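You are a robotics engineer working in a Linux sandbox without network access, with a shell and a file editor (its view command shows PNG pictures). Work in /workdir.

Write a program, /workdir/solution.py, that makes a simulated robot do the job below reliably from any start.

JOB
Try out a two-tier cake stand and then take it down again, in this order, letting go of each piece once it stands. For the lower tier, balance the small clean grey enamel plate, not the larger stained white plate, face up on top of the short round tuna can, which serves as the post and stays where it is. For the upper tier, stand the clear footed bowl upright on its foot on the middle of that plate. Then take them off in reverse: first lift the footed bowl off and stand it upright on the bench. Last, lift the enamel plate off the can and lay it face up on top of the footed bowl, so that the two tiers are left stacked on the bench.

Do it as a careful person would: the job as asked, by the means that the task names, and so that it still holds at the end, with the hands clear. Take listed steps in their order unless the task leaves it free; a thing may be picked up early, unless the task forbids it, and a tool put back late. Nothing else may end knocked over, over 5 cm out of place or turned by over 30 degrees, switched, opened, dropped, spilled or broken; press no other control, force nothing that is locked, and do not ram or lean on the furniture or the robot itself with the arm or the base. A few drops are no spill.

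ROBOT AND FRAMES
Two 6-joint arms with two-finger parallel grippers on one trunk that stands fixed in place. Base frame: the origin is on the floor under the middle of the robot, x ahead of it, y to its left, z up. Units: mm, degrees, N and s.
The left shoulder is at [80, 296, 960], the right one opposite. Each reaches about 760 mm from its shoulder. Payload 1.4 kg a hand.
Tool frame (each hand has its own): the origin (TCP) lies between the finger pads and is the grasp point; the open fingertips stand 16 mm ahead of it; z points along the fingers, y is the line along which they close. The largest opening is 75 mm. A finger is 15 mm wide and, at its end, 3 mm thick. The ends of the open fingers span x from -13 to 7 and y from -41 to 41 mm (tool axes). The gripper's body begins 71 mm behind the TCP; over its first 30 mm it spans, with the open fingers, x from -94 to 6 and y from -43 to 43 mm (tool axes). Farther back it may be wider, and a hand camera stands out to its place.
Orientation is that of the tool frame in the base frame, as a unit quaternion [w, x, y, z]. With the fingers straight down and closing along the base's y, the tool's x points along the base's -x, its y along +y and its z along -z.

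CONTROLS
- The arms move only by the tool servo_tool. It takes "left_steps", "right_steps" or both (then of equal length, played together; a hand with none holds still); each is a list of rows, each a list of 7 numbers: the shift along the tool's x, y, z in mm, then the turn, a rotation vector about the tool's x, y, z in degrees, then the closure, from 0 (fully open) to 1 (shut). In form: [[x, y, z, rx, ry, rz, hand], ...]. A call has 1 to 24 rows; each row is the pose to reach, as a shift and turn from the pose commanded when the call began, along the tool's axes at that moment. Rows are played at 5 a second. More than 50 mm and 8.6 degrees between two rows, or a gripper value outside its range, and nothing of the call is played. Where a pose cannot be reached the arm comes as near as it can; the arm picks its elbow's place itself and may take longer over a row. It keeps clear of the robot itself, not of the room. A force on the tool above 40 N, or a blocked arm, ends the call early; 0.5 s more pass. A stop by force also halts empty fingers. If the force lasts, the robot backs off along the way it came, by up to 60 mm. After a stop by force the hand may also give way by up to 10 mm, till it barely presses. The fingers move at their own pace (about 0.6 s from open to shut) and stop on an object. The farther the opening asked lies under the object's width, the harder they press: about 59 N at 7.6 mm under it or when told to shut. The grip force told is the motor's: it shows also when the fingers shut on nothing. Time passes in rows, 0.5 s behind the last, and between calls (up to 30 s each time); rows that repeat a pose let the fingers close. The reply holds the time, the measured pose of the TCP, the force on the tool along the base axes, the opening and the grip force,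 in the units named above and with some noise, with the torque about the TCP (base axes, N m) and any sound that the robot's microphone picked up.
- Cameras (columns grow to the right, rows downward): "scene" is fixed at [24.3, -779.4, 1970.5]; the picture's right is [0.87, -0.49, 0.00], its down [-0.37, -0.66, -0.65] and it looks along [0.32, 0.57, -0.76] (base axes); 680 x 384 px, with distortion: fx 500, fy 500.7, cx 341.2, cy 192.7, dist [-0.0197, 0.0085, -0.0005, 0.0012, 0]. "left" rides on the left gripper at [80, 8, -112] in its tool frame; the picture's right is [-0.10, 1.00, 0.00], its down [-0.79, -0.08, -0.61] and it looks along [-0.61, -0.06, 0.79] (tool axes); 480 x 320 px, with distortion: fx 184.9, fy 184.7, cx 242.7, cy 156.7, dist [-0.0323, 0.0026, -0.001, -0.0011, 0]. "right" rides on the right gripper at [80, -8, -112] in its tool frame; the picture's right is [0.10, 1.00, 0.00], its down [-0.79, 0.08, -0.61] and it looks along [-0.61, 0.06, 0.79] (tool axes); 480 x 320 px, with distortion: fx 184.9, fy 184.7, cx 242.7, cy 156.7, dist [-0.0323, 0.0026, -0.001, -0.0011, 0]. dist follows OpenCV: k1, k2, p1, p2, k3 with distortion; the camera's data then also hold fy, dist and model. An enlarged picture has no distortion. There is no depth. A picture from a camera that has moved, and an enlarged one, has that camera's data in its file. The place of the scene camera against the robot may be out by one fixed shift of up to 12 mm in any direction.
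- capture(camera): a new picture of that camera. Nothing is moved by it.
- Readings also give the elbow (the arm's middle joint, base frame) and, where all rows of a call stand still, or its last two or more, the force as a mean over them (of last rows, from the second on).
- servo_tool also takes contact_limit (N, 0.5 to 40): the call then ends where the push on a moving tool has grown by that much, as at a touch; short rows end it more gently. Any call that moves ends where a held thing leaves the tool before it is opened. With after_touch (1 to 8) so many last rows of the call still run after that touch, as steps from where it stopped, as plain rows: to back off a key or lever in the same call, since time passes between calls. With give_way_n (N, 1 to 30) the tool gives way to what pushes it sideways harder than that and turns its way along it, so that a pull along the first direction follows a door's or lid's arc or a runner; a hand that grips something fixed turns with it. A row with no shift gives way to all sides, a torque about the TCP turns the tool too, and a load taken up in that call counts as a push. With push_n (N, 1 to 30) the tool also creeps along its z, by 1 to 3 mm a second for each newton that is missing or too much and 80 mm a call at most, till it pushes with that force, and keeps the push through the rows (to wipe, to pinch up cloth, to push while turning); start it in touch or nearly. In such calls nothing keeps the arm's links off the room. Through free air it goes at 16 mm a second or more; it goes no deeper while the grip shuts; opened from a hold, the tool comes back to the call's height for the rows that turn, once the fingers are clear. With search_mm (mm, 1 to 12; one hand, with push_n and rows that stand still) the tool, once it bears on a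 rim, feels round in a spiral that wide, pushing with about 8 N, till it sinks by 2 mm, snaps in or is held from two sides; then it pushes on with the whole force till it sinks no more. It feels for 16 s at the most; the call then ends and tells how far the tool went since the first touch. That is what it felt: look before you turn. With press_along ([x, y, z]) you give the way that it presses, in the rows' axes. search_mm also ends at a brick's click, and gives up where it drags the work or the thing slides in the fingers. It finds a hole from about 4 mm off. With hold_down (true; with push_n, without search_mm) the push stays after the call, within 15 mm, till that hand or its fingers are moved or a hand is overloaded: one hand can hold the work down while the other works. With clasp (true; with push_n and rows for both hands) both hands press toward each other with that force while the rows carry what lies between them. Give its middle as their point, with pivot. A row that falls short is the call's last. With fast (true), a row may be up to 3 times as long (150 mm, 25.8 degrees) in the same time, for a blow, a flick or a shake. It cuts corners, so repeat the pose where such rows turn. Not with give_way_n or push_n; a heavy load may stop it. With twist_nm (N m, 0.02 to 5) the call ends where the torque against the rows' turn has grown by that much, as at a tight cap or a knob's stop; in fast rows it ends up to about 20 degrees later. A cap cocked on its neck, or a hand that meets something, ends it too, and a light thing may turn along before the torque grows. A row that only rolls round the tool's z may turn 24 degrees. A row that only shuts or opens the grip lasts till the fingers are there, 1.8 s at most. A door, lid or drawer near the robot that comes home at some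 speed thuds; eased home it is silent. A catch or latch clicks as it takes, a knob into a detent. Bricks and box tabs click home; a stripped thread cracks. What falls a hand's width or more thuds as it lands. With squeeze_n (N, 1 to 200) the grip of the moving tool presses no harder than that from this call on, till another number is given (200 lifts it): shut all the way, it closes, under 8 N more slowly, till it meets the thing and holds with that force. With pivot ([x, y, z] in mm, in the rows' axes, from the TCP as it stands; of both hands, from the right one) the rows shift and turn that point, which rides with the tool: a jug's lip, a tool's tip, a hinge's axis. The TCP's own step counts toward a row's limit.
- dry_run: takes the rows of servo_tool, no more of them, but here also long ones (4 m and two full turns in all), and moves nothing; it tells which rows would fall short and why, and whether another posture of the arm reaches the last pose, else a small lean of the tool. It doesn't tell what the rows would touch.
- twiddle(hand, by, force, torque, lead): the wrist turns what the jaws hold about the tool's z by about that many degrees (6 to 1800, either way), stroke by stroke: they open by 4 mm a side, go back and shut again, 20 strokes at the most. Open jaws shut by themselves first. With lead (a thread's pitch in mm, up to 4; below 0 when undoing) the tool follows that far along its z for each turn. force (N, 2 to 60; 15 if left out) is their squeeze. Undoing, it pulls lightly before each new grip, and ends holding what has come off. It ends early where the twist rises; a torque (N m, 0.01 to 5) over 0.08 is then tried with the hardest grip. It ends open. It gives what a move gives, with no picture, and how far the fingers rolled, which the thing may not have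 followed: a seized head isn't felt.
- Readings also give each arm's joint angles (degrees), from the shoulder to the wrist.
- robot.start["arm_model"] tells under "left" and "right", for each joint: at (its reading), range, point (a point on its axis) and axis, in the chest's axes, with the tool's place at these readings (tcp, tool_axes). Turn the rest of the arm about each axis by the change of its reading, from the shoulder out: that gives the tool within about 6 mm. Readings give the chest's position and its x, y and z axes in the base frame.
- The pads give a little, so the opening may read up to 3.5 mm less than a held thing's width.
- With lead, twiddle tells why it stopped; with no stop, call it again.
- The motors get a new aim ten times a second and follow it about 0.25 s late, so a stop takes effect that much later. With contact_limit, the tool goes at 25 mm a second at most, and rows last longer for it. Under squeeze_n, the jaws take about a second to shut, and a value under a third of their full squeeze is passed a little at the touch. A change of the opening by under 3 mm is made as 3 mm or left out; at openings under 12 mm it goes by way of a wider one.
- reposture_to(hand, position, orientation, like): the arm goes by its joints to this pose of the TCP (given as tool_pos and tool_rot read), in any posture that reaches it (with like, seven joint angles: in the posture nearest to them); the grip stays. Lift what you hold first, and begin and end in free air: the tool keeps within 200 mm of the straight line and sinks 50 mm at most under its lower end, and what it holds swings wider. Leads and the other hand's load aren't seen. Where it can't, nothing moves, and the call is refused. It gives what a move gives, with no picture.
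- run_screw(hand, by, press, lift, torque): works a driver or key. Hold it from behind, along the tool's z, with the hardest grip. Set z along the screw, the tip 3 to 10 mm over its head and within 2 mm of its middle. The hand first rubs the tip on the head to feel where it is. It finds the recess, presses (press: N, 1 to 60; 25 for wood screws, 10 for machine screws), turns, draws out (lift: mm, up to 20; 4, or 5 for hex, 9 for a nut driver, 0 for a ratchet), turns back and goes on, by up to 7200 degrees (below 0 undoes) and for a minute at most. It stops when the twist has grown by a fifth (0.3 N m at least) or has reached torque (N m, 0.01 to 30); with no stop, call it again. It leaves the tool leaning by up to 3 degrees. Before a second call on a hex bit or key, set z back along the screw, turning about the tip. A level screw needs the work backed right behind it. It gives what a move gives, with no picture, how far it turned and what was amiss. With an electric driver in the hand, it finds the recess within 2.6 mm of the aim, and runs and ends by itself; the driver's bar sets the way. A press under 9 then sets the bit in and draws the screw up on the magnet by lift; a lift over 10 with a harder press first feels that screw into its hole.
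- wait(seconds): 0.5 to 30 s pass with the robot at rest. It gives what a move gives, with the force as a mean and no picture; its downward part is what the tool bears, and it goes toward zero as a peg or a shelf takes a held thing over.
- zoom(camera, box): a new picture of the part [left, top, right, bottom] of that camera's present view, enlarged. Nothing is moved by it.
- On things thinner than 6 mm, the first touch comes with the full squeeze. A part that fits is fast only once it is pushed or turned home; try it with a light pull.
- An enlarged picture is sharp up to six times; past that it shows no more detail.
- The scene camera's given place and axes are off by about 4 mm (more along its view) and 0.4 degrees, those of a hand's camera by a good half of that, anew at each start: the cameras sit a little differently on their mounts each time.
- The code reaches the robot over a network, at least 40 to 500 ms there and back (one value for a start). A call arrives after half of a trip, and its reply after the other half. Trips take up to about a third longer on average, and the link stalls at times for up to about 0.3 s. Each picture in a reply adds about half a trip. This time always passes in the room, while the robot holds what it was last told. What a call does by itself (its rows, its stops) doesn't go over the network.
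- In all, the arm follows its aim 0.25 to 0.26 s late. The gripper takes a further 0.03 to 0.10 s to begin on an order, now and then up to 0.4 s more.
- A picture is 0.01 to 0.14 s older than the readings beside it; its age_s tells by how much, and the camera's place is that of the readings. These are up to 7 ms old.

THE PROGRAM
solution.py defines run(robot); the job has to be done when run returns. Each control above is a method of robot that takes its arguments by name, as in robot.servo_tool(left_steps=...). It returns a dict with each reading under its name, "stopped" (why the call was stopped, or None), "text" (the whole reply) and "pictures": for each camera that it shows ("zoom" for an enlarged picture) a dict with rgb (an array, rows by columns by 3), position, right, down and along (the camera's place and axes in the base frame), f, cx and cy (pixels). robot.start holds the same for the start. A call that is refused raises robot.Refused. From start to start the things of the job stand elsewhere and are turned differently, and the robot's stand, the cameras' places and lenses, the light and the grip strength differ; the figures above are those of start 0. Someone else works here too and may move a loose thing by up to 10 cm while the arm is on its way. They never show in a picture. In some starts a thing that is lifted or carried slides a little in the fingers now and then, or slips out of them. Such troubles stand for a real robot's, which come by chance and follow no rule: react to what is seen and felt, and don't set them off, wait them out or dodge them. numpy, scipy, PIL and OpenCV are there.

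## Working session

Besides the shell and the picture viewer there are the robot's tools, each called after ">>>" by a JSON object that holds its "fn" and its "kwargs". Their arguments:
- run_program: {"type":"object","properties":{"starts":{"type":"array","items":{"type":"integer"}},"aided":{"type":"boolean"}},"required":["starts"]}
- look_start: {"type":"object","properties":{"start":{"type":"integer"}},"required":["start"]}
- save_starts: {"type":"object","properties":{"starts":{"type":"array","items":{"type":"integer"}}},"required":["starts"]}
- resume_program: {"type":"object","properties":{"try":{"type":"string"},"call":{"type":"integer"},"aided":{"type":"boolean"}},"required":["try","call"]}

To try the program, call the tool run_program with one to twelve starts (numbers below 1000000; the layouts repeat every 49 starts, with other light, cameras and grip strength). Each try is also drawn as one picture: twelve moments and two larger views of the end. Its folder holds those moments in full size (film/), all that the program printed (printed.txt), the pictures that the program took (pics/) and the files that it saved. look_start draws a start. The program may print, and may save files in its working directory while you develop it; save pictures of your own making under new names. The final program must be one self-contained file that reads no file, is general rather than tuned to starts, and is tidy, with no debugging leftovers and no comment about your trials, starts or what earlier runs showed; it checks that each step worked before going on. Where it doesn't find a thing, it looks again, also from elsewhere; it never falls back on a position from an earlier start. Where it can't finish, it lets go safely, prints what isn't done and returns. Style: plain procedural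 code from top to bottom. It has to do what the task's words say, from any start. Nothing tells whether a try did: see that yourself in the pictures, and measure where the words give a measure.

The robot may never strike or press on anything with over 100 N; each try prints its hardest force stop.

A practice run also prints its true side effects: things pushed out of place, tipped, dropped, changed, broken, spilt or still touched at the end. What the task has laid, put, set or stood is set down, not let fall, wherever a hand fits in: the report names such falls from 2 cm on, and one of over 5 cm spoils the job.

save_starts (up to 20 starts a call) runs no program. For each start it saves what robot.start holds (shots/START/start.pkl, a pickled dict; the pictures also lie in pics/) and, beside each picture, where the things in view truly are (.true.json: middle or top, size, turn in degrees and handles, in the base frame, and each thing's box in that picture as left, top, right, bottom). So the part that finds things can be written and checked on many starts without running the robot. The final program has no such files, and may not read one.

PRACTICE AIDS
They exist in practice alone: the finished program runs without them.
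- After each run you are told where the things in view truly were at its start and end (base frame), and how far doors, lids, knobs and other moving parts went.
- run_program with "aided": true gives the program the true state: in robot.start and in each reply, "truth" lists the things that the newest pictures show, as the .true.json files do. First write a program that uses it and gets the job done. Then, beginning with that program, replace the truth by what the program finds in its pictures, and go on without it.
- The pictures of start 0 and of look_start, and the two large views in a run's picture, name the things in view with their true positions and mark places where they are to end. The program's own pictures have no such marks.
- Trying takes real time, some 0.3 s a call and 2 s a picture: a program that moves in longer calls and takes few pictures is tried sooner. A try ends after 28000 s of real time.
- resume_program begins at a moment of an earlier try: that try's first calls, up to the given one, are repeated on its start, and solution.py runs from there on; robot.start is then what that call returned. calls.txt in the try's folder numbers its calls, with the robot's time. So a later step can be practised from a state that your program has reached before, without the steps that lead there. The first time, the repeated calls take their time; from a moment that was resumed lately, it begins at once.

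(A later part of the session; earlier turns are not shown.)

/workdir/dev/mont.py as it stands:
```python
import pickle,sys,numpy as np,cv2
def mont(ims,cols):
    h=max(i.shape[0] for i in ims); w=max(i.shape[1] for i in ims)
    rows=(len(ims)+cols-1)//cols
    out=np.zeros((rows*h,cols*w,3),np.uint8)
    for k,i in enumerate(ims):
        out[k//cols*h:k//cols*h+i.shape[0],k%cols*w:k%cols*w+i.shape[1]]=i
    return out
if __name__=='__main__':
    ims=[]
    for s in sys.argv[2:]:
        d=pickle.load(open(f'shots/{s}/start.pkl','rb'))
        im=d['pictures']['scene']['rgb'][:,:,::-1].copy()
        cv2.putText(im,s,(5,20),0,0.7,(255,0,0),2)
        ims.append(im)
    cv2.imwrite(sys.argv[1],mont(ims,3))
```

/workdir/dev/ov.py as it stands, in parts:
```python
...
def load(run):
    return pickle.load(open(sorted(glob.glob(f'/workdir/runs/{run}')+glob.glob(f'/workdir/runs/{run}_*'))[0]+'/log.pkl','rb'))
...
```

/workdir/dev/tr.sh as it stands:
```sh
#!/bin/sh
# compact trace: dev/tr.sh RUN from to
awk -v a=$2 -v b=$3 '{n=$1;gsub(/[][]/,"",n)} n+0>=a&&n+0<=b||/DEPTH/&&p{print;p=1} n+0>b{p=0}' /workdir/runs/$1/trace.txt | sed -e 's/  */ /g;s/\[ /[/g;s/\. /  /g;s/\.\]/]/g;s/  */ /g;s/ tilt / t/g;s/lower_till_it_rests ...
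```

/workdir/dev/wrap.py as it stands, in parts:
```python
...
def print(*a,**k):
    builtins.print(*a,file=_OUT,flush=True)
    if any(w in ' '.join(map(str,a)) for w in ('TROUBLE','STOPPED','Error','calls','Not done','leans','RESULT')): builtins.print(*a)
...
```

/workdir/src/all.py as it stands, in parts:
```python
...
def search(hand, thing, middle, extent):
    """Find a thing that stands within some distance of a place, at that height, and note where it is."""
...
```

```bash
cd /workdir && cat dev/ov.py dev/calls.py dev/plans.py; python dev/res.py 035
```

```text
import sys,pickle,glob
sys.path.insert(0,'/workdir/src');sys.path.insert(0,'/workdir/dev')
from all import *
from mont import mont
state.axis=dict.fromkeys(SHAPES,UP)
def load(run):
    return pickle.load(open(sorted(glob.glob(f'/workdir/runs/{run}')+glob.glob(f'/workdir/runs/{run}_*'))[0]+'/log.pkl','rb'))
def draw(pic,fits,scale=1,label=''):
    im=cv2.resize(pic['rgb'][:,:,::-1].copy(),None,fx=scale,fy=scale,interpolation=cv2.INTER_CUBIC)
    for thing,base,axis,col in fits:
        pts,_=outline(thing,base[None],axis[None],pic['position']);u,v=project(pic,pts[0])
        for a,b in zip(u,v): cv2.circle(im,(int((a+.5)*scale*16-8),int((b+.5)*scale*16-8)),12,col,-1,cv2.LINE_AA,4)
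    k=np.argmax([pic['down'][2]*-1,pic['right'][2]*-1,pic['down'][2],pic['right'][2]])
    im=np.ascontiguousarray(np.rot90(im,[0,0,2,2][k]))
    cv2.putText(im,label,(3,14),0,0.5,(255,0,0),1,cv2.LINE_AA)
    return im
COL={'plate':(0,0,255),'can':(0,200,0),'bowl':(255,0,0)}
if __name__=='__main__':
  scale=0.8; cols=3; bare=False; groups=[]
  for a in sys.argv[1:]:
        if a[0]=='s': scale=float(a[1:])
        elif a[0]=='c': cols=int(a[1:])
        elif a=='bare': bare=True
        elif '_' in a or a[0]=='0': groups.append((a,[]))
        else: groups[-1][1].append(a)
  ims=[]
  for run_,args in groups:
    L=load(run_)
    for e in L:
        if e['kind']=='pic' and (not args or str(e['n']) in args):
            fs=[f for f in L if f['kind']=='fit' and f['n']==e['n']]
            best={}
            for f in fs:
                if f['thing'] not in best or f['score']>best[f['thing']]['score']: best[f['thing']]=f
            ims.append(draw(e['pic'],[] if bare else [(f['thing'],f['base'],f['axis'],COL[f['thing']]) for f in best.values()],scale,f"{e['n']} {e['hand']} "+' '.join('%.2f'%f['score'] for f in best.values())))
  cv2.imwrite('/workdir/view/z.png',mont(ims,cols))
import sys
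sys.path.insert(0,'/workdir/dev')
from ov import *
np.set_printoptions(precision=1,suppress=True,linewidth=220)
L=load(sys.argv[1]);h=sys.argv[2];a,b=int(sys.argv[3]),int(sys.argv[4])
C=[e for e in L if e['kind']=='call']
for i,e in enumerate(C):
    if a<=e['n']<=b:
        r=e['r']
        if h+'_tool_pos' not in r: continue
        state.reading=r;p,R=measured(h)
        cp,cR=C[min(i+1,len(C)-1)]['cmd'][h]
        print(e['n'],e['name'][:5],'p',p,'p-cmd',p-cp,'rot',np.degrees(turn_between(cR,R)),'w',r[h+'_width'],'F',r[h+'_force'],'M',r[h+'_moment'])
        for q in L:
            if q['kind']=='pic' and q['n']==e['n']: print('      ',{k:(t['centre'],t['tilt'],t['foot_top_z']) for k,t in q['truth'].items() if k in sys.argv[5:]})
import sys,json,glob,time
sys.path.insert(0,'/workdir/src')
from all import *
import all as A
np.set_printoptions(precision=0,suppress=True,linewidth=200)
N={'enamel plate':'plate','can of tuna':'can','footed trifle bowl':'bowl'}
def layout(s):
    out={}
    for f in glob.glob(f'/workdir/shots/{s}/**/*.true.json',recursive=True):
        d=json.load(open(f)); d=d['things'] if isinstance(d,dict) else d
        for t in d:
            if t['name'] in N: out[N[t['name']]]=np.r_[t['centre'][:2],900.]
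    return out
state.lens={h:dict(f=185,fy=185,cx=240,cy=160,dist=[-.03,0,0,0,0]) for h in SIDE}
A.measured=lambda h:rest_pose(h);A.opening=lambda h:6
if __name__=='__main__':
  for s in map(int,sys.argv[1:]) if sys.argv[1:] else range(49):
    state.place=layout(s); state.row=min(np.median([p[0] for p in state.place.values()]),490); line=f'{s:2d}';state.last_pinch=None
    for thing,support in (('plate','can'),('bowl','plate'),('bowl',None),('plate','bowl')):
        goal=state.place[support]+SEAT[thing,support]*UP if support else None; dip=DIP if support=="bowl" else 0
        try:
            p=plan_move(thing,state.place[thing],[goal] if support else free_spots(thing),dip)
            if support and (not p or p.merit<.2):
              m,r=plan_relay(thing,goal,dip)
              if not p or m>p.merit+.5:
                line+=f'|({p and round(p.merit,1)})RELAY {r.hand[0]} {r.merit:.1f} y{r.goal[1]:.0f}'
                state.place[thing]=r.goal; p=plan_move(thing,r.goal,[goal],dip)
            goal=p.goal;ht=carry_height(thing,p.start,goal);b0=p.bearing
            p.bearing=BEARINGS[np.argmax(bearing_merits(p.hand,thing,goal,p.grip,ht,p.dip)-.001*abs(BEARINGS-b0))];p.goal=goal
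            line+=f'|{p.hand[0]}{p.grip.side:+d} {p.grip.slope} {p.merit:.1f}'+('' if support else ' y%.0f'%goal[1])
            if thing=='bowl': state.last_pinch=p.bearing+90*p.grip.side
            if support:
                p.support=support;hb=np.r_[goal[:2],ht];state.place[thing]=hb;state.command={p.hand:grip_poses(thing,hb,p.grip,p.bearing)[0]}
                o=plan_watch(p);h=OTHER[p.hand];d=goal+SHAPES[thing].height/2*UP-o[0]-o[1]@camera_mount(h)[0];line+=' W%.0f,%.0f,%.0f'%(bearing_of(d)-p.bearing,90-angle_between(-unit(d),UP),np.linalg.norm(d))
        except (Trouble,AttributeError,ValueError) as e: line+='| NONE'
        state.place[thing]=goal
    print(line,flush=True)
035_start10 
  [12] plate l1/22 w3.7 w3.4 true(-0,-2,38)t0 e(1,1,-0) 
  [64] bowl r-1/22 w8.2 ![81]carry 
  [101] bowl r-1/22 w10.1 w10.1 true(-0,1,15)t1 e(5,2,2) true(1,1,15)t1 e(1,-2,1) 
  [172] bowl l1/30 w6.1 w4.5 bench t5 
  [208] plate l1/22 w3.8 w3.8 D142.5@-5(122,t13) D143.4@4(124,t14) D142.1@-14(123,t14) D144.3@3(125,t13) true(-2,-1,125)t4 e(8,-2,-5)
035_start12 
  [12] plate l-1/22 w3.6 w3.6 true(4,2,38)t0 e(-3,-2,3) 
  [61] bowl r-1/22 ![74]take 
  [84] bowl r-1/22 ![97]take 
  [107] bowl r-1/22 w8.8 w8.8 true(0,1,15)t1 e(1,-0,1) true(-0,-0,15)t1 e(1,0,2) 
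  [153] bowl l1/22 w9.5 w9.2 bench t8 
  [190] plate l1/22 w3.5 w3.5 D143.9@-10(122,t14) D145.3@-1(125,t14) D142.0@-19(121,t14) D145.0@-4(125,t13) true(-2,0,126)t3 e(6,-3,-5)
035_start20 
  [9] plate l-1/22 w3.6 w3.6 ![30]sight w3.6 w3.6 ![49]sight w3.6 w3.6 ![68]sight w3.6 w3.6 
  [107] plate l-1/22 w3.7 w3.7 ![128]sight w3.7 w3.7 ![147]sight w3.7 w3.7 ![166]sight w3.7 w3.7 
  [205] plate l-1/22 w3.6 w3.6 ![227]sight w3.6 w3.6 ![246]sight w3.6 w3.6 ![265]sight w3.6 w3.6
035_start23 
  [12] plate l1/22 w3.5 w3.5 true(0,-0,38)t0 e(-1,-1,0) 
  [64] bowl r1/50 w5.6 w5.6 ![96]bowl_on_plate 
  [103] bowl r1/50 w5.3 w5.3 ![137]bowl_on_plate 
  [144] bowl l1/22 w10.0 w2.0 ![167]sight w2.0 w2.0 ![208]sight w2.1 w2.0 true(5,15,14)t10 e(-1,-14,1) true(5,13,14)t10 e(-3,-13,2) 
  [288] bowl l1/22 ![295]look_again true(4,13,14)t10 e(-3,-13,2) 
  [300] bowl l1/22 ![307]look_again true(5,13,14)t10 e(-3,-13,2) 
  [312] bowl l1/22 ![319]look_again true(5,12,14)t10 e(-2,-13,2) 
  [324] bowl l1/22 ![331]look_again true(5,13,14)t10 e(-2,-13,2) 
  [336] bowl l1/22 ![342]sight
035_start32 
  [8] plate r-1/22 w3.6 w3.6 true(-7,1,38)t0 e(1,-2,-2) 
  [75] bowl r-1/50 ![79]sight 
  [85] bowl r1/50 w2.4 w2.4 true(2,-1,15)t2 e(-0,2,2) true(4,0,15)t2 e(-0,-0,0) 
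  [121] bowl r1/50 w3.6 w3.6 bench t1 
  [157] plate r-1/22 w3.9 w3.9 D138.1@0(122,t14) D142.2@9(125,t14) D138.0@-9(121,t15) D141.8@8(126,t13) true(-2,1,126)t3 e(8,-8,-8)
035_start35 
  [12] plate l1/22 w3.6 w3.6 true(3,4,38)t0 e(-0,-1,0) ![65]bowl_on_plate ![73]bowl_on_plate ![81]bowl_on_plate ![89]bowl_on_plate ![97]bowl_on_plate 
  [106] bowl r-1/50 w3.6 w3.6 ![140]bowl_on_plate ![147]bowl_on_plate ![155]bowl_on_plate ![167]bowl_on_plate
035_start46 
  [12] plate l-1/22 w3.8 w3.8 true(-7,4,38)t0 e(0,-2,0) 
  [80] bowl r-1/50 w2.5 w2.5 ![111]bowl_on_plate 
  [118] bowl l1/22 w10.0 w10.0 true(1,-2,15)t3 e(1,-1,1) true(-0,-3,15)t3 e(0,1,2) 
  [163] bowl l1/22 w9.2 w9.0 bench t5 
  [206] plate l1/22 w3.5 w3.5 D147.0@0(125,t14) D141.2@9(120,t15) D146.2@-9(122,t14) D148.7@-4(125,t15) true(-2,-0,126)t3 e(5,-0,-4)
035_start47 
  [12] plate l-1/22 w4.2 w4.0 true(-0,1,38)t0 e(0,-0,-0) 
  [62] bowl r-1/50 w2.6 w2.6 ![92]bowl_on_plate 
  [99] bowl l1/22 w7.7 w7.7 true(1,1,15)t1 e(3,-2,1) true(2,-0,15)t1 e(-1,-1,3) 
  [148] bowl l1/22 w7.9 w7.7 bench t0 
  [186] plate l1/22 ![194]look_again 
  [202] plate l1/22 ![210]look_again 
  [218] plate l1/22 ![226]look_again 
  [234] plate l1/22 ![245]look_again ![272]plate_on_bowl ![299]plate_on_bowl ![326]plate_on_bowl ![353]plate_on_bowl
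```

```bash
cd /workdir && dev/tr.sh 035_start35 40 110; echo; dev/tr.sh 035_start47 180 280; echo; dev/tr.sh 035_start23 55 215
```

```text
[50] lower z 951.4 cmd 949.0
[51] watch [3.1 3 41.8] t4.7 p.71 c.54 | TRUE [3 4 41] t4 err [0 -1 1]
[55] watch [2.8 2.9 38.3] t0.6 p.81 c.49 | TRUE [3 4 38] t0 err [-0 -1 0]
[62] locate bowl [514.7 -154.1 900 ] b.44 | bowl c[517 -158 978] t0 z900.0
[65] locate plate [783.9 232.8 938 ] p.54 | plate c[628 118 951] t0 z938.0
[65] TROUBLE in bowl_on_plate : no hand can reach far enough
[70] locate bowl [514.9 -154.6 900 ] b.42 | bowl c[517 -158 978] t0 z900.0
[73] locate plate [798 234.7 938 ] p.64 | plate c[628 118 951] t0 z938.0
[73] TROUBLE in bowl_on_plate : no hand can reach far enough
[78] locate bowl [514.7 -154.1 900 ] b.42 | bowl c[517 -158 978] t0 z900.0
[81] locate plate [801.4 235.2 938 ] p.65 | plate c[628 118 951] t0 z938.0
[81] TROUBLE in bowl_on_plate : no hand can reach far enough
[86] locate bowl [514.8 -154.5 900 ] b.43 | bowl c[517 -158 978] t0 z900.0
[89] locate plate [802.2 236 938 ] p.65 | plate c[628 118 951] t0 z938.0
[89] TROUBLE in bowl_on_plate : no hand can reach far enough
[94] locate bowl [514.7 -154.1 900 ] b.43 | bowl c[517 -158 978] t0 z900.0
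[97] locate plate [802 235 938] p.64 | plate c[628 118 951] t0 z938.0
[97] TROUBLE in bowl_on_plate : no hand can reach far enough
[102] locate bowl [515.2 -154.1 900 ] b.41 | bowl c[517 -158 978] t0 z900.0
[106] locate plate [629.5 110.2 938 ] p.69 | plate c[628 118 951] t0 z938.0
[106] plan_move bowl right side -1 slope 50 bearing 5.0 merit 1.50

[183] locate bowl [493.3 -74.6 900 ] b.55 | bowl c[498 -94 978] t0 z900.0
[186] locate plate [577.5 97.3 938 ] p.74 | plate c[579 109 951] t0 z938.0
[186] plan_move plate left side 1 slope 22 bearing -20.0 merit 1.53
[191] sight left plate [576.5 114.5 938 ] lean 9.1 h 960| 0.76 | plate c[579 109 951] t0 z938.0
[194] TROUBLE in plate_on_bowl/take/look_again : the plate is not where it was
[199] locate bowl [493.4 -75.2 900 ] b.55 | bowl c[498 -94 978] t0 z900.0
[202] locate plate [577.2 97 938 ] p.75 | plate c[579 109 951] t0 z938.0
[202] plan_move plate left side 1 slope 22 bearing -20.0 merit 1.53
[207] sight left plate [577.2 113.8 938 ] lean 9.3 h 959| 0.75 | plate c[579 109 951] t0 z938.0
[210] TROUBLE in plate_on_bowl/take/look_again : the plate is not where it was
[215] locate bowl [492.5 -75.3 900 ] b.55 | bowl c[498 -94 978] t0 z900.0
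[218] locate plate [576.3 97.1 938 ] p.74 | plate c[579 109 951] t0 z938.0
[218] plan_move plate left side 1 slope 22 bearing -20.0 merit 1.53
[223] sight left plate [577.4 113.8 938 ] lean 9.1 h 959| 0.74 | plate c[579 109 951] t0 z938.0
[226] TROUBLE in plate_on_bowl/take/look_again : the plate is not where it was
[231] locate bowl [493.7 -74.9 900 ] b.55 | bowl c[498 -94 978] t0 z900.0
[234] locate plate [573.4 97.6 938 ] p.77 | plate c[579 109 951] t0 z938.0
[234] plan_move plate left side 1 slope 22 bearing -25.0 merit 1.53
[239] sight left plate [616.5 96.6 938 ] lean 7.1 h 942| 0.52 | plate c[579 109 951] t0 z938.0
[242] look_again 0.56 lean 6.7 h 936
[245] TROUBLE in plate_on_bowl/take/look_again : the plate is not where it was
[250] locate bowl [491.5 -76 900 ] b.53 | bowl c[498 -94 978] t0 z900.0
[272] locate plate [782.3 180.3 938 ] p.70 | plate c[494 149 931] t26 z878.0
[272] TROUBLE in plate_on_bowl : no hand can reach far enough
[277] locate bowl [492 -75.5 900 ] b.53 | bowl c[498 -94 978] t0 z900.0

[55] watch [-0.9 -1.4 38.2] t0.7 p.78 c.63 | TRUE [0 -0 38] t0 err [-1 -1 0]
[61] locate bowl [522.4 -156.6 900 ] b.49 | bowl c[526 -165 978] t0 z900.0
[64] locate plate [556.9 105.3 938 ] p.76 | plate c[555 107 951] t0 z938.0
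[64] plan_move bowl right side 1 slope 50 bearing 30.0 merit 1.50
[69] sight right bowl [528.9 -159.3 900 ] lean 4.2 h 897| 0.49 | bowl c[526 -165 978] t0 z900.0
[72] look_again 0.52 lean 4.3 h 897
[76] take w 5.6
[78] carry w 5.6 bearing 35
[93] lower z 1032.6 cmd 1030.4
[96] TROUBLE in bowl_on_plate : the bowl has to change hands on its way to the plate
[100] locate bowl [522.7 -137 900 ] b.48 | bowl c[525 -146 978] t0 z900.0
[103] locate plate [557.7 105 938 ] p.75 | plate c[555 107 951] t0 z938.0
[103] plan_move bowl right side 1 slope 50 bearing 35.0 merit 1.70
[108] sight right bowl [527 -138.6 900 ] lean 4.2 h 896| 0.49 | bowl c[525 -146 978] t0 z900.0
[111] look_again 0.53 lean 4.4 h 897
[116] take w 5.3
[118] carry w 5.3 bearing 35
[134] lower z 1030.5 cmd 1028.4
[137] TROUBLE in bowl_on_plate : the bowl has to change hands on its way to the plate
[141] locate bowl [494.4 -67.4 900 ] b.47 | bowl c[497 -79 978] t0 z900.0
[144] locate plate [556.8 105.1 938 ] p.75 | plate c[555 107 951] t0 z938.0
[144] plan_move bowl left side 1 slope 22 bearing -25.0 merit 0.93
[149] sight left bowl [501.6 -72.6 900 ] lean 2.6 h 901| 0.53 | bowl c[497 -79 978] t0 z900.0
[152] look_again 0.47 lean 3.3 h 897
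[157] take w 10.0
[161] carry w 2.0 bearing -25
[161] plan_watch right bearing 60 slope 22 dist 300
[167] TROUBLE in bowl_on_plate/sight : the plate is not where it was
[201] locate plate [556.8 105.1 938 ] NOT FOUND p.31 | plate c[561 217 921] t10 z887.0
[202] take w 2.0
[204] carry w 2.0 bearing -25
[204] plan_watch right bearing 45 slope 22 dist 300
[208] TROUBLE in bowl_on_plate/sight : the plate is not where it was
```

```bash
cd /workdir && python dev/ov.py c3 s0.9 035_start35 59 60 61 62 63 64 65 && echo ok
```

```text
ok
```

View /workdir/view/z.png

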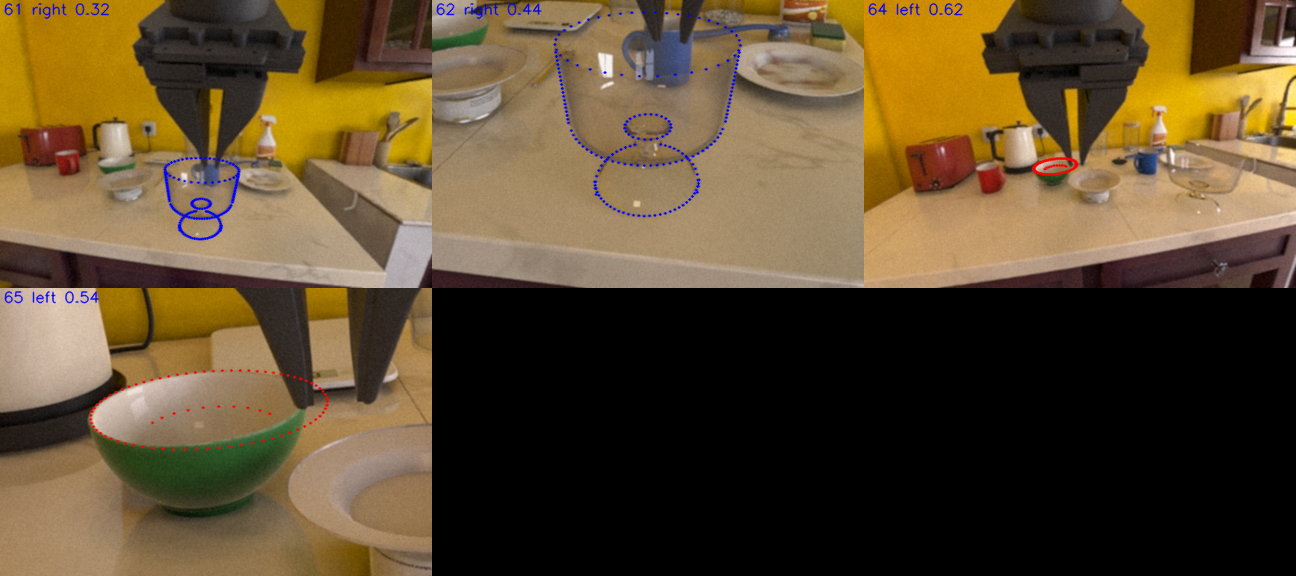

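```bash
cd /workdir && python dev/calls.py 035_start23 left 152 167 bowl plate | cut -c1-170; python dev/calls.py 035_start47 left 187 194 plate | cut -c1-170; python dev/ov.py c4 s0.65 035_start47 190 191 194 238 239 242 245
```

```text
153 servo p [ 528.6    6.7 1078.3] p-cmd [-3.  -0.2  0. ] rot [ 0.1 -0.   0.1] w 44.6 F [-3.7, 2.0, -3.0] M [-0.04, -0.01, 0.05]
154 servo p [ 533.9    8.  1086.3] p-cmd [-1.6 -0.2  2.4] rot [ 0.  -0.4  0.2] w 44.6 F [-3.6, 2.4, -1.8] M [-0.05, -0.07, 0.08]
155 servo p [ 558.2  -10.3 1039.7] p-cmd [-0.3  0.2  5.7] rot [ 0.2 -0.6  0.3] w 44.6 F [0.2, 0.1, 1.0] M [0.05, 0.05, 0.04]
156 servo p [ 557.8  -10.8 1036.7] p-cmd [0.6 0.2 6. ] rot [-0.2 -0.7  0.1] w 44.6 F [-2.6, 0.8, 0.3] M [0.07, 0.0, 0.02]
157 servo p [ 558.   -11.1 1036.8] p-cmd [ 0.8 -0.1  6.1] rot [-0.2 -0.7  0.1] w 10.0 F [-0.7, 0.3, 0.8] M [0.11, 0.09, 0.0]
158 servo p [ 554.3   -7.  1137.4] p-cmd [ -2.9   4.  -13.7] rot [2.  1.8 0. ] w 2.0 F [-5.4, 4.5, -5.8] M [0.07, -0.07, -0.01]
159 servo p [ 551.8   -4.1 1123.5] p-cmd [  0.6   1.4 -27.7] rot [3.2 3.2 0.1] w 2.0 F [3.4, -2.8, -1.6] M [0.16, -0.01, 0.0]
160 servo p [ 548.2   -1.9 1125.2] p-cmd [  0.5   1.1 -26.3] rot [3.3 3.  0. ] w 2.0 F [5.2, -3.9, 2.0] M [0.15, 0.0, 0.05]
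161 servo p [ 601.8  176.6 1136.1] p-cmd [ -2.9   0.1 -15.4] rot [1.  2.2 0.2] w 2.0 F [-5.8, -0.4, -5.3] M [0.08, -0.11, 0.07]
162 servo p [ 602.   177.  1136.4] p-cmd [ -2.7   0.5 -15.1] rot [1.  2.2 0.2] w 2.0 F [-4.9, -0.7, -3.6] M [0.11, -0.12, 0.03]
163 servo p [ 602.1  177.1 1136.5] p-cmd [ -2.6   0.6 -15. ] rot [1.  2.2 0.2] w 2.0 F [-5.1, 0.1, -4.4] M [0.1, -0.13, 0.04]
187 servo p [ 281.   210.8 1147.6] p-cmd [ 0.9  0.2 -1.1] rot [-0.2 -0.1 -0.1] w 5.5 F [-1.1, 1.7, -1.9] M [-0.06, -0.02, -0.05]
188 servo p [ 461.1  141.  1056.7] p-cmd [0.1 1.3 3.7] rot [-0.5 -0.   0.4] w 5.5 F [0.5, 0.8, 1.4] M [0.01, 0.05, 0.01]
189 servo p [ 461.3  140.9 1056.2] p-cmd [0.3 1.2 3.2] rot [-0.2 -0.1  0.2] w 23.5 F [0.1, 0.1, 1.0] M [0.01, -0.02, 0.06]
192 servo p [473.6 132.1 993.9] p-cmd [2.1 0.7 3. ] rot [-0.6 -0.3  0.3] w 23.5 F [0.6, -0.2, 3.0] M [-0.01, 0.1, 0.02]
193 servo p [472.  132.7 991.2] p-cmd [2.2 0.8 0.2] rot [-0.4 -0.1  0.2] w 23.5 F [0.4, -0.1, -0.2] M [-0.09, 0.0, -0.04]
```

View /workdir/view/z.png

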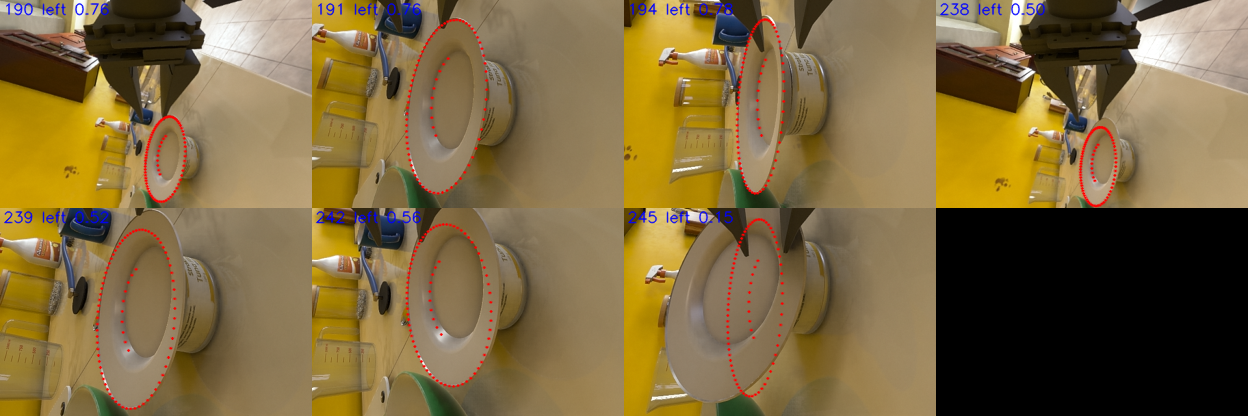

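```bash
cd /workdir && cat > dev/stat.py <<'E'
import glob,re,numpy as np,sys
rows={}
for d in sorted(glob.glob('/workdir/runs/0[3-9][0-9]_*')):
    if int(d.split('/')[-1][:3])<int(sys.argv[1]): continue
    try: T=open(d+'/trace.txt').read().split('\n')
    except: continue
    for l in T:
        m=re.search(r'sight (\w+) (\w+) \[(.*?)\] lean ([\d.]+) h (\d+)\| ([\d.]+)',l)
        if m: z=float(m[3].split()[2]); th=m[2]; rows.setdefault('sight '+th,[]).append((float(m[4]),float(m[5])-z,float(m[6])))
        m=re.search(r'look_again ([\d.]+) lean ([\d.]+) h (\d+)',l)
        if m: rows.setdefault('again '+th,[]).append((float(m[2]),float(m[3])-z,float(m[1])))
np.set_printoptions(precision=2,suppress=True)
for k,v in rows.items():
    v=np.array(v);print(k,len(v),*[ (n,np.percentile(v[:,i],[0,5,25,50,75,95,100])) for i,n in enumerate(('lean','dh','score'))],sep='\n   ')
E
python dev/stat.py 32; ls runs | wc -l
```

```text
sight plate
   50
   ('lean', array([ 0.4 ,  0.55,  2.  ,  3.6 ,  4.5 ,  9.21, 12.1 ]))
   ('dh', array([-20. , -11. ,  -2. ,   3. ,   6. ,  19.2,  22. ]))
   ('score', array([0.52, 0.58, 0.73, 0.76, 0.81, 0.86, 0.88]))
again plate
   36
   ('lean', array([ 0.3 ,  0.53,  2.3 ,  3.25,  4.35,  5.8 , 11.4 ]))
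   ('dh', array([-18.  , -12.25,  -4.  ,   0.5 ,   6.  ,   7.25,   9.  ]))
   ('score', array([0.56, 0.61, 0.69, 0.75, 0.79, 0.83, 0.87]))
sight can
   19
   ('lean', array([0.9 , 0.9 , 1.2 , 1.7 , 2.8 , 4.92, 6.9 ]))
   ('dh', array([-8. , -7.1, -4. , -3. , -1. ,  5.1,  6. ]))
   ('score', array([0.55, 0.56, 0.64, 0.68, 0.7 , 0.74, 0.74]))
sight bowl
   64
   ('lean', array([0.2 , 0.92, 1.9 , 3.35, 4.2 , 7.56, 8.9 ]))
   ('dh', array([-14. , -11.1,  -3. ,  -1. ,   0. ,   6.7,  15. ]))
   ('score', array([0.4 , 0.41, 0.48, 0.53, 0.55, 0.61, 0.62]))
again bowl
   49
   ('lean', array([0.1 , 1.22, 2.1 , 3.6 , 4.1 , 7.3 , 9.8 ]))
   ('dh', array([-10. ,  -7.6,  -4. ,  -2. ,   1. ,   6.8,  13. ]))
   ('score', array([0.43, 0.44, 0.52, 0.56, 0.58, 0.63, 0.7 ]))
66
```

```bash
cd /workdir && python dev/calls.py 035_start23 right 76 82 bowl | cut -c1-150;python dev/calls.py 035_start23 right 92 95 bowl | cut -c1-150; python dev/plans.py 23 20; dev/tr.sh 035_start20 9 31; python - <<'E'
import pickle
s=pickle.load(open('/workdir/shots/0/start.pkl','rb'))
for j in s['arm_model']['left']['joints'] if 'joints' in s['arm_model']['left'] else []: print(j['range'],end=' ')
E
```

```text
76 servo p [ 487.   -97.3 1032.4] p-cmd [-2.6  0.7  3.6] rot [ 0.3 -0.   0.2] w 5.6 F [-1.8, -0.9, 0.8] M [0.03, 0.02, 0.02]
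77 servo p [ 483.9  -98.3 1083.9] p-cmd [-5.7 -0.3 -5.7] rot [-0.1  1.7  0.2] w 5.6 F [-5.3, -3.2, -6.2] M [0.12, -0.02, 0.0]
78 servo p [ 441.3  -17.3 1084.6] p-cmd [-5.1 -0.  -5. ] rot [0.1 1.8 0.5] w 5.6 F [-4.1, -3.3, -5.7] M [0.18, 0.08, 0.04]
79 servo p [ 443.8  -15.9 1063.4] p-cmd [ -2.6   1.4 -13.7] rot [-0.8  2.9  0.5] w 5.6 F [5.7, 3.3, 2.0] M [0.13, 0.12, 0.05]
80 servo p [ 443.2  -15.9 1059.9] p-cmd [ -3.2   1.4 -13.2] rot [-0.8  2.9  0.5] w 5.6 F [5.7, 3.9, 1.6] M [0.08, 0.16, 0.03]
81 servo p [ 442.5  -16.  1056. ] p-cmd [ -3.9   1.3 -13.1] rot [-0.8  2.9  0.5] w 5.6 F [4.5, 3.3, 1.4] M [0.13, 0.16, 0.06]
82 servo p [ 442.6  -16.1 1051.2] p-cmd [ -3.8   1.2 -13.9] rot [-0.8  2.9  0.4] w 5.6 F [5.2, 3.5, 1.3] M [0.09, 0.15, 0.05]
92 servo p [ 445.2  -15.6 1032.4] p-cmd [-1.2  1.7  7.3] rot [0.8 0.  0.1] w 5.6 F [4.0, 2.2, 5.8] M [-0.14, 0.25, -0.03]
93 servo p [ 445.2  -15.7 1032.6] p-cmd [-1.2  1.6  2.2] rot [0.8 0.1 0.1] w 5.6 F [-4.2, -4.8, -2.6] M [0.09, 0.0, -0.02]
94 servo p [ 445.3  -15.9 1032.6] p-cmd [-1.1  1.4  2.2] rot [ 0.6 -0.1  0.2] w 44.6 F [-3.2, -1.7, -1.5] M [0.08, 0.02, -0.02]
95 servo p [ 418.9  -25.3 1070.8] p-cmd [ 2.1  2.1 -9.3] rot [-0.8  0.8  0.4] w 44.6 F [-0.1, -1.0, -2.8] M [0.05, -0.04, 0.08]
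23|l+1 22 1.5 W65,29,300|(None)RELAY r 1.5 y-90|l+1 22 0.9 W50,22,300|l+1 22 1.1 y-90|l-1 22 1.5 W100,36,300
20|l-1 22 1.5 W55,36,300|r-1 30 1.1 W-90,22,300|r-1 30 1.2 y-300|r-1 22 1.3 W-105,36,300
[9] locate bowl [398.4 -290 900 ] b.56 | bowl c[403 -292 978] t0 z900.0
[9] plan_move plate left side -1 slope 22 bearing -40.0 merit 1.51
[14] sight left plate [451.7 88.7 900 ] lean 0.6 h 903| 0.77 | plate c[457 87 913] t0 z900.0
[17] look_again 0.65 lean 0.6 h 901
[21] take w 3.6
[23] carry w 3.6 bearing -40
[24] plan_watch right bearing 90 slope 43 dist 300
[30] TROUBLE in plate_on_can/sight : the can is not where it was
```

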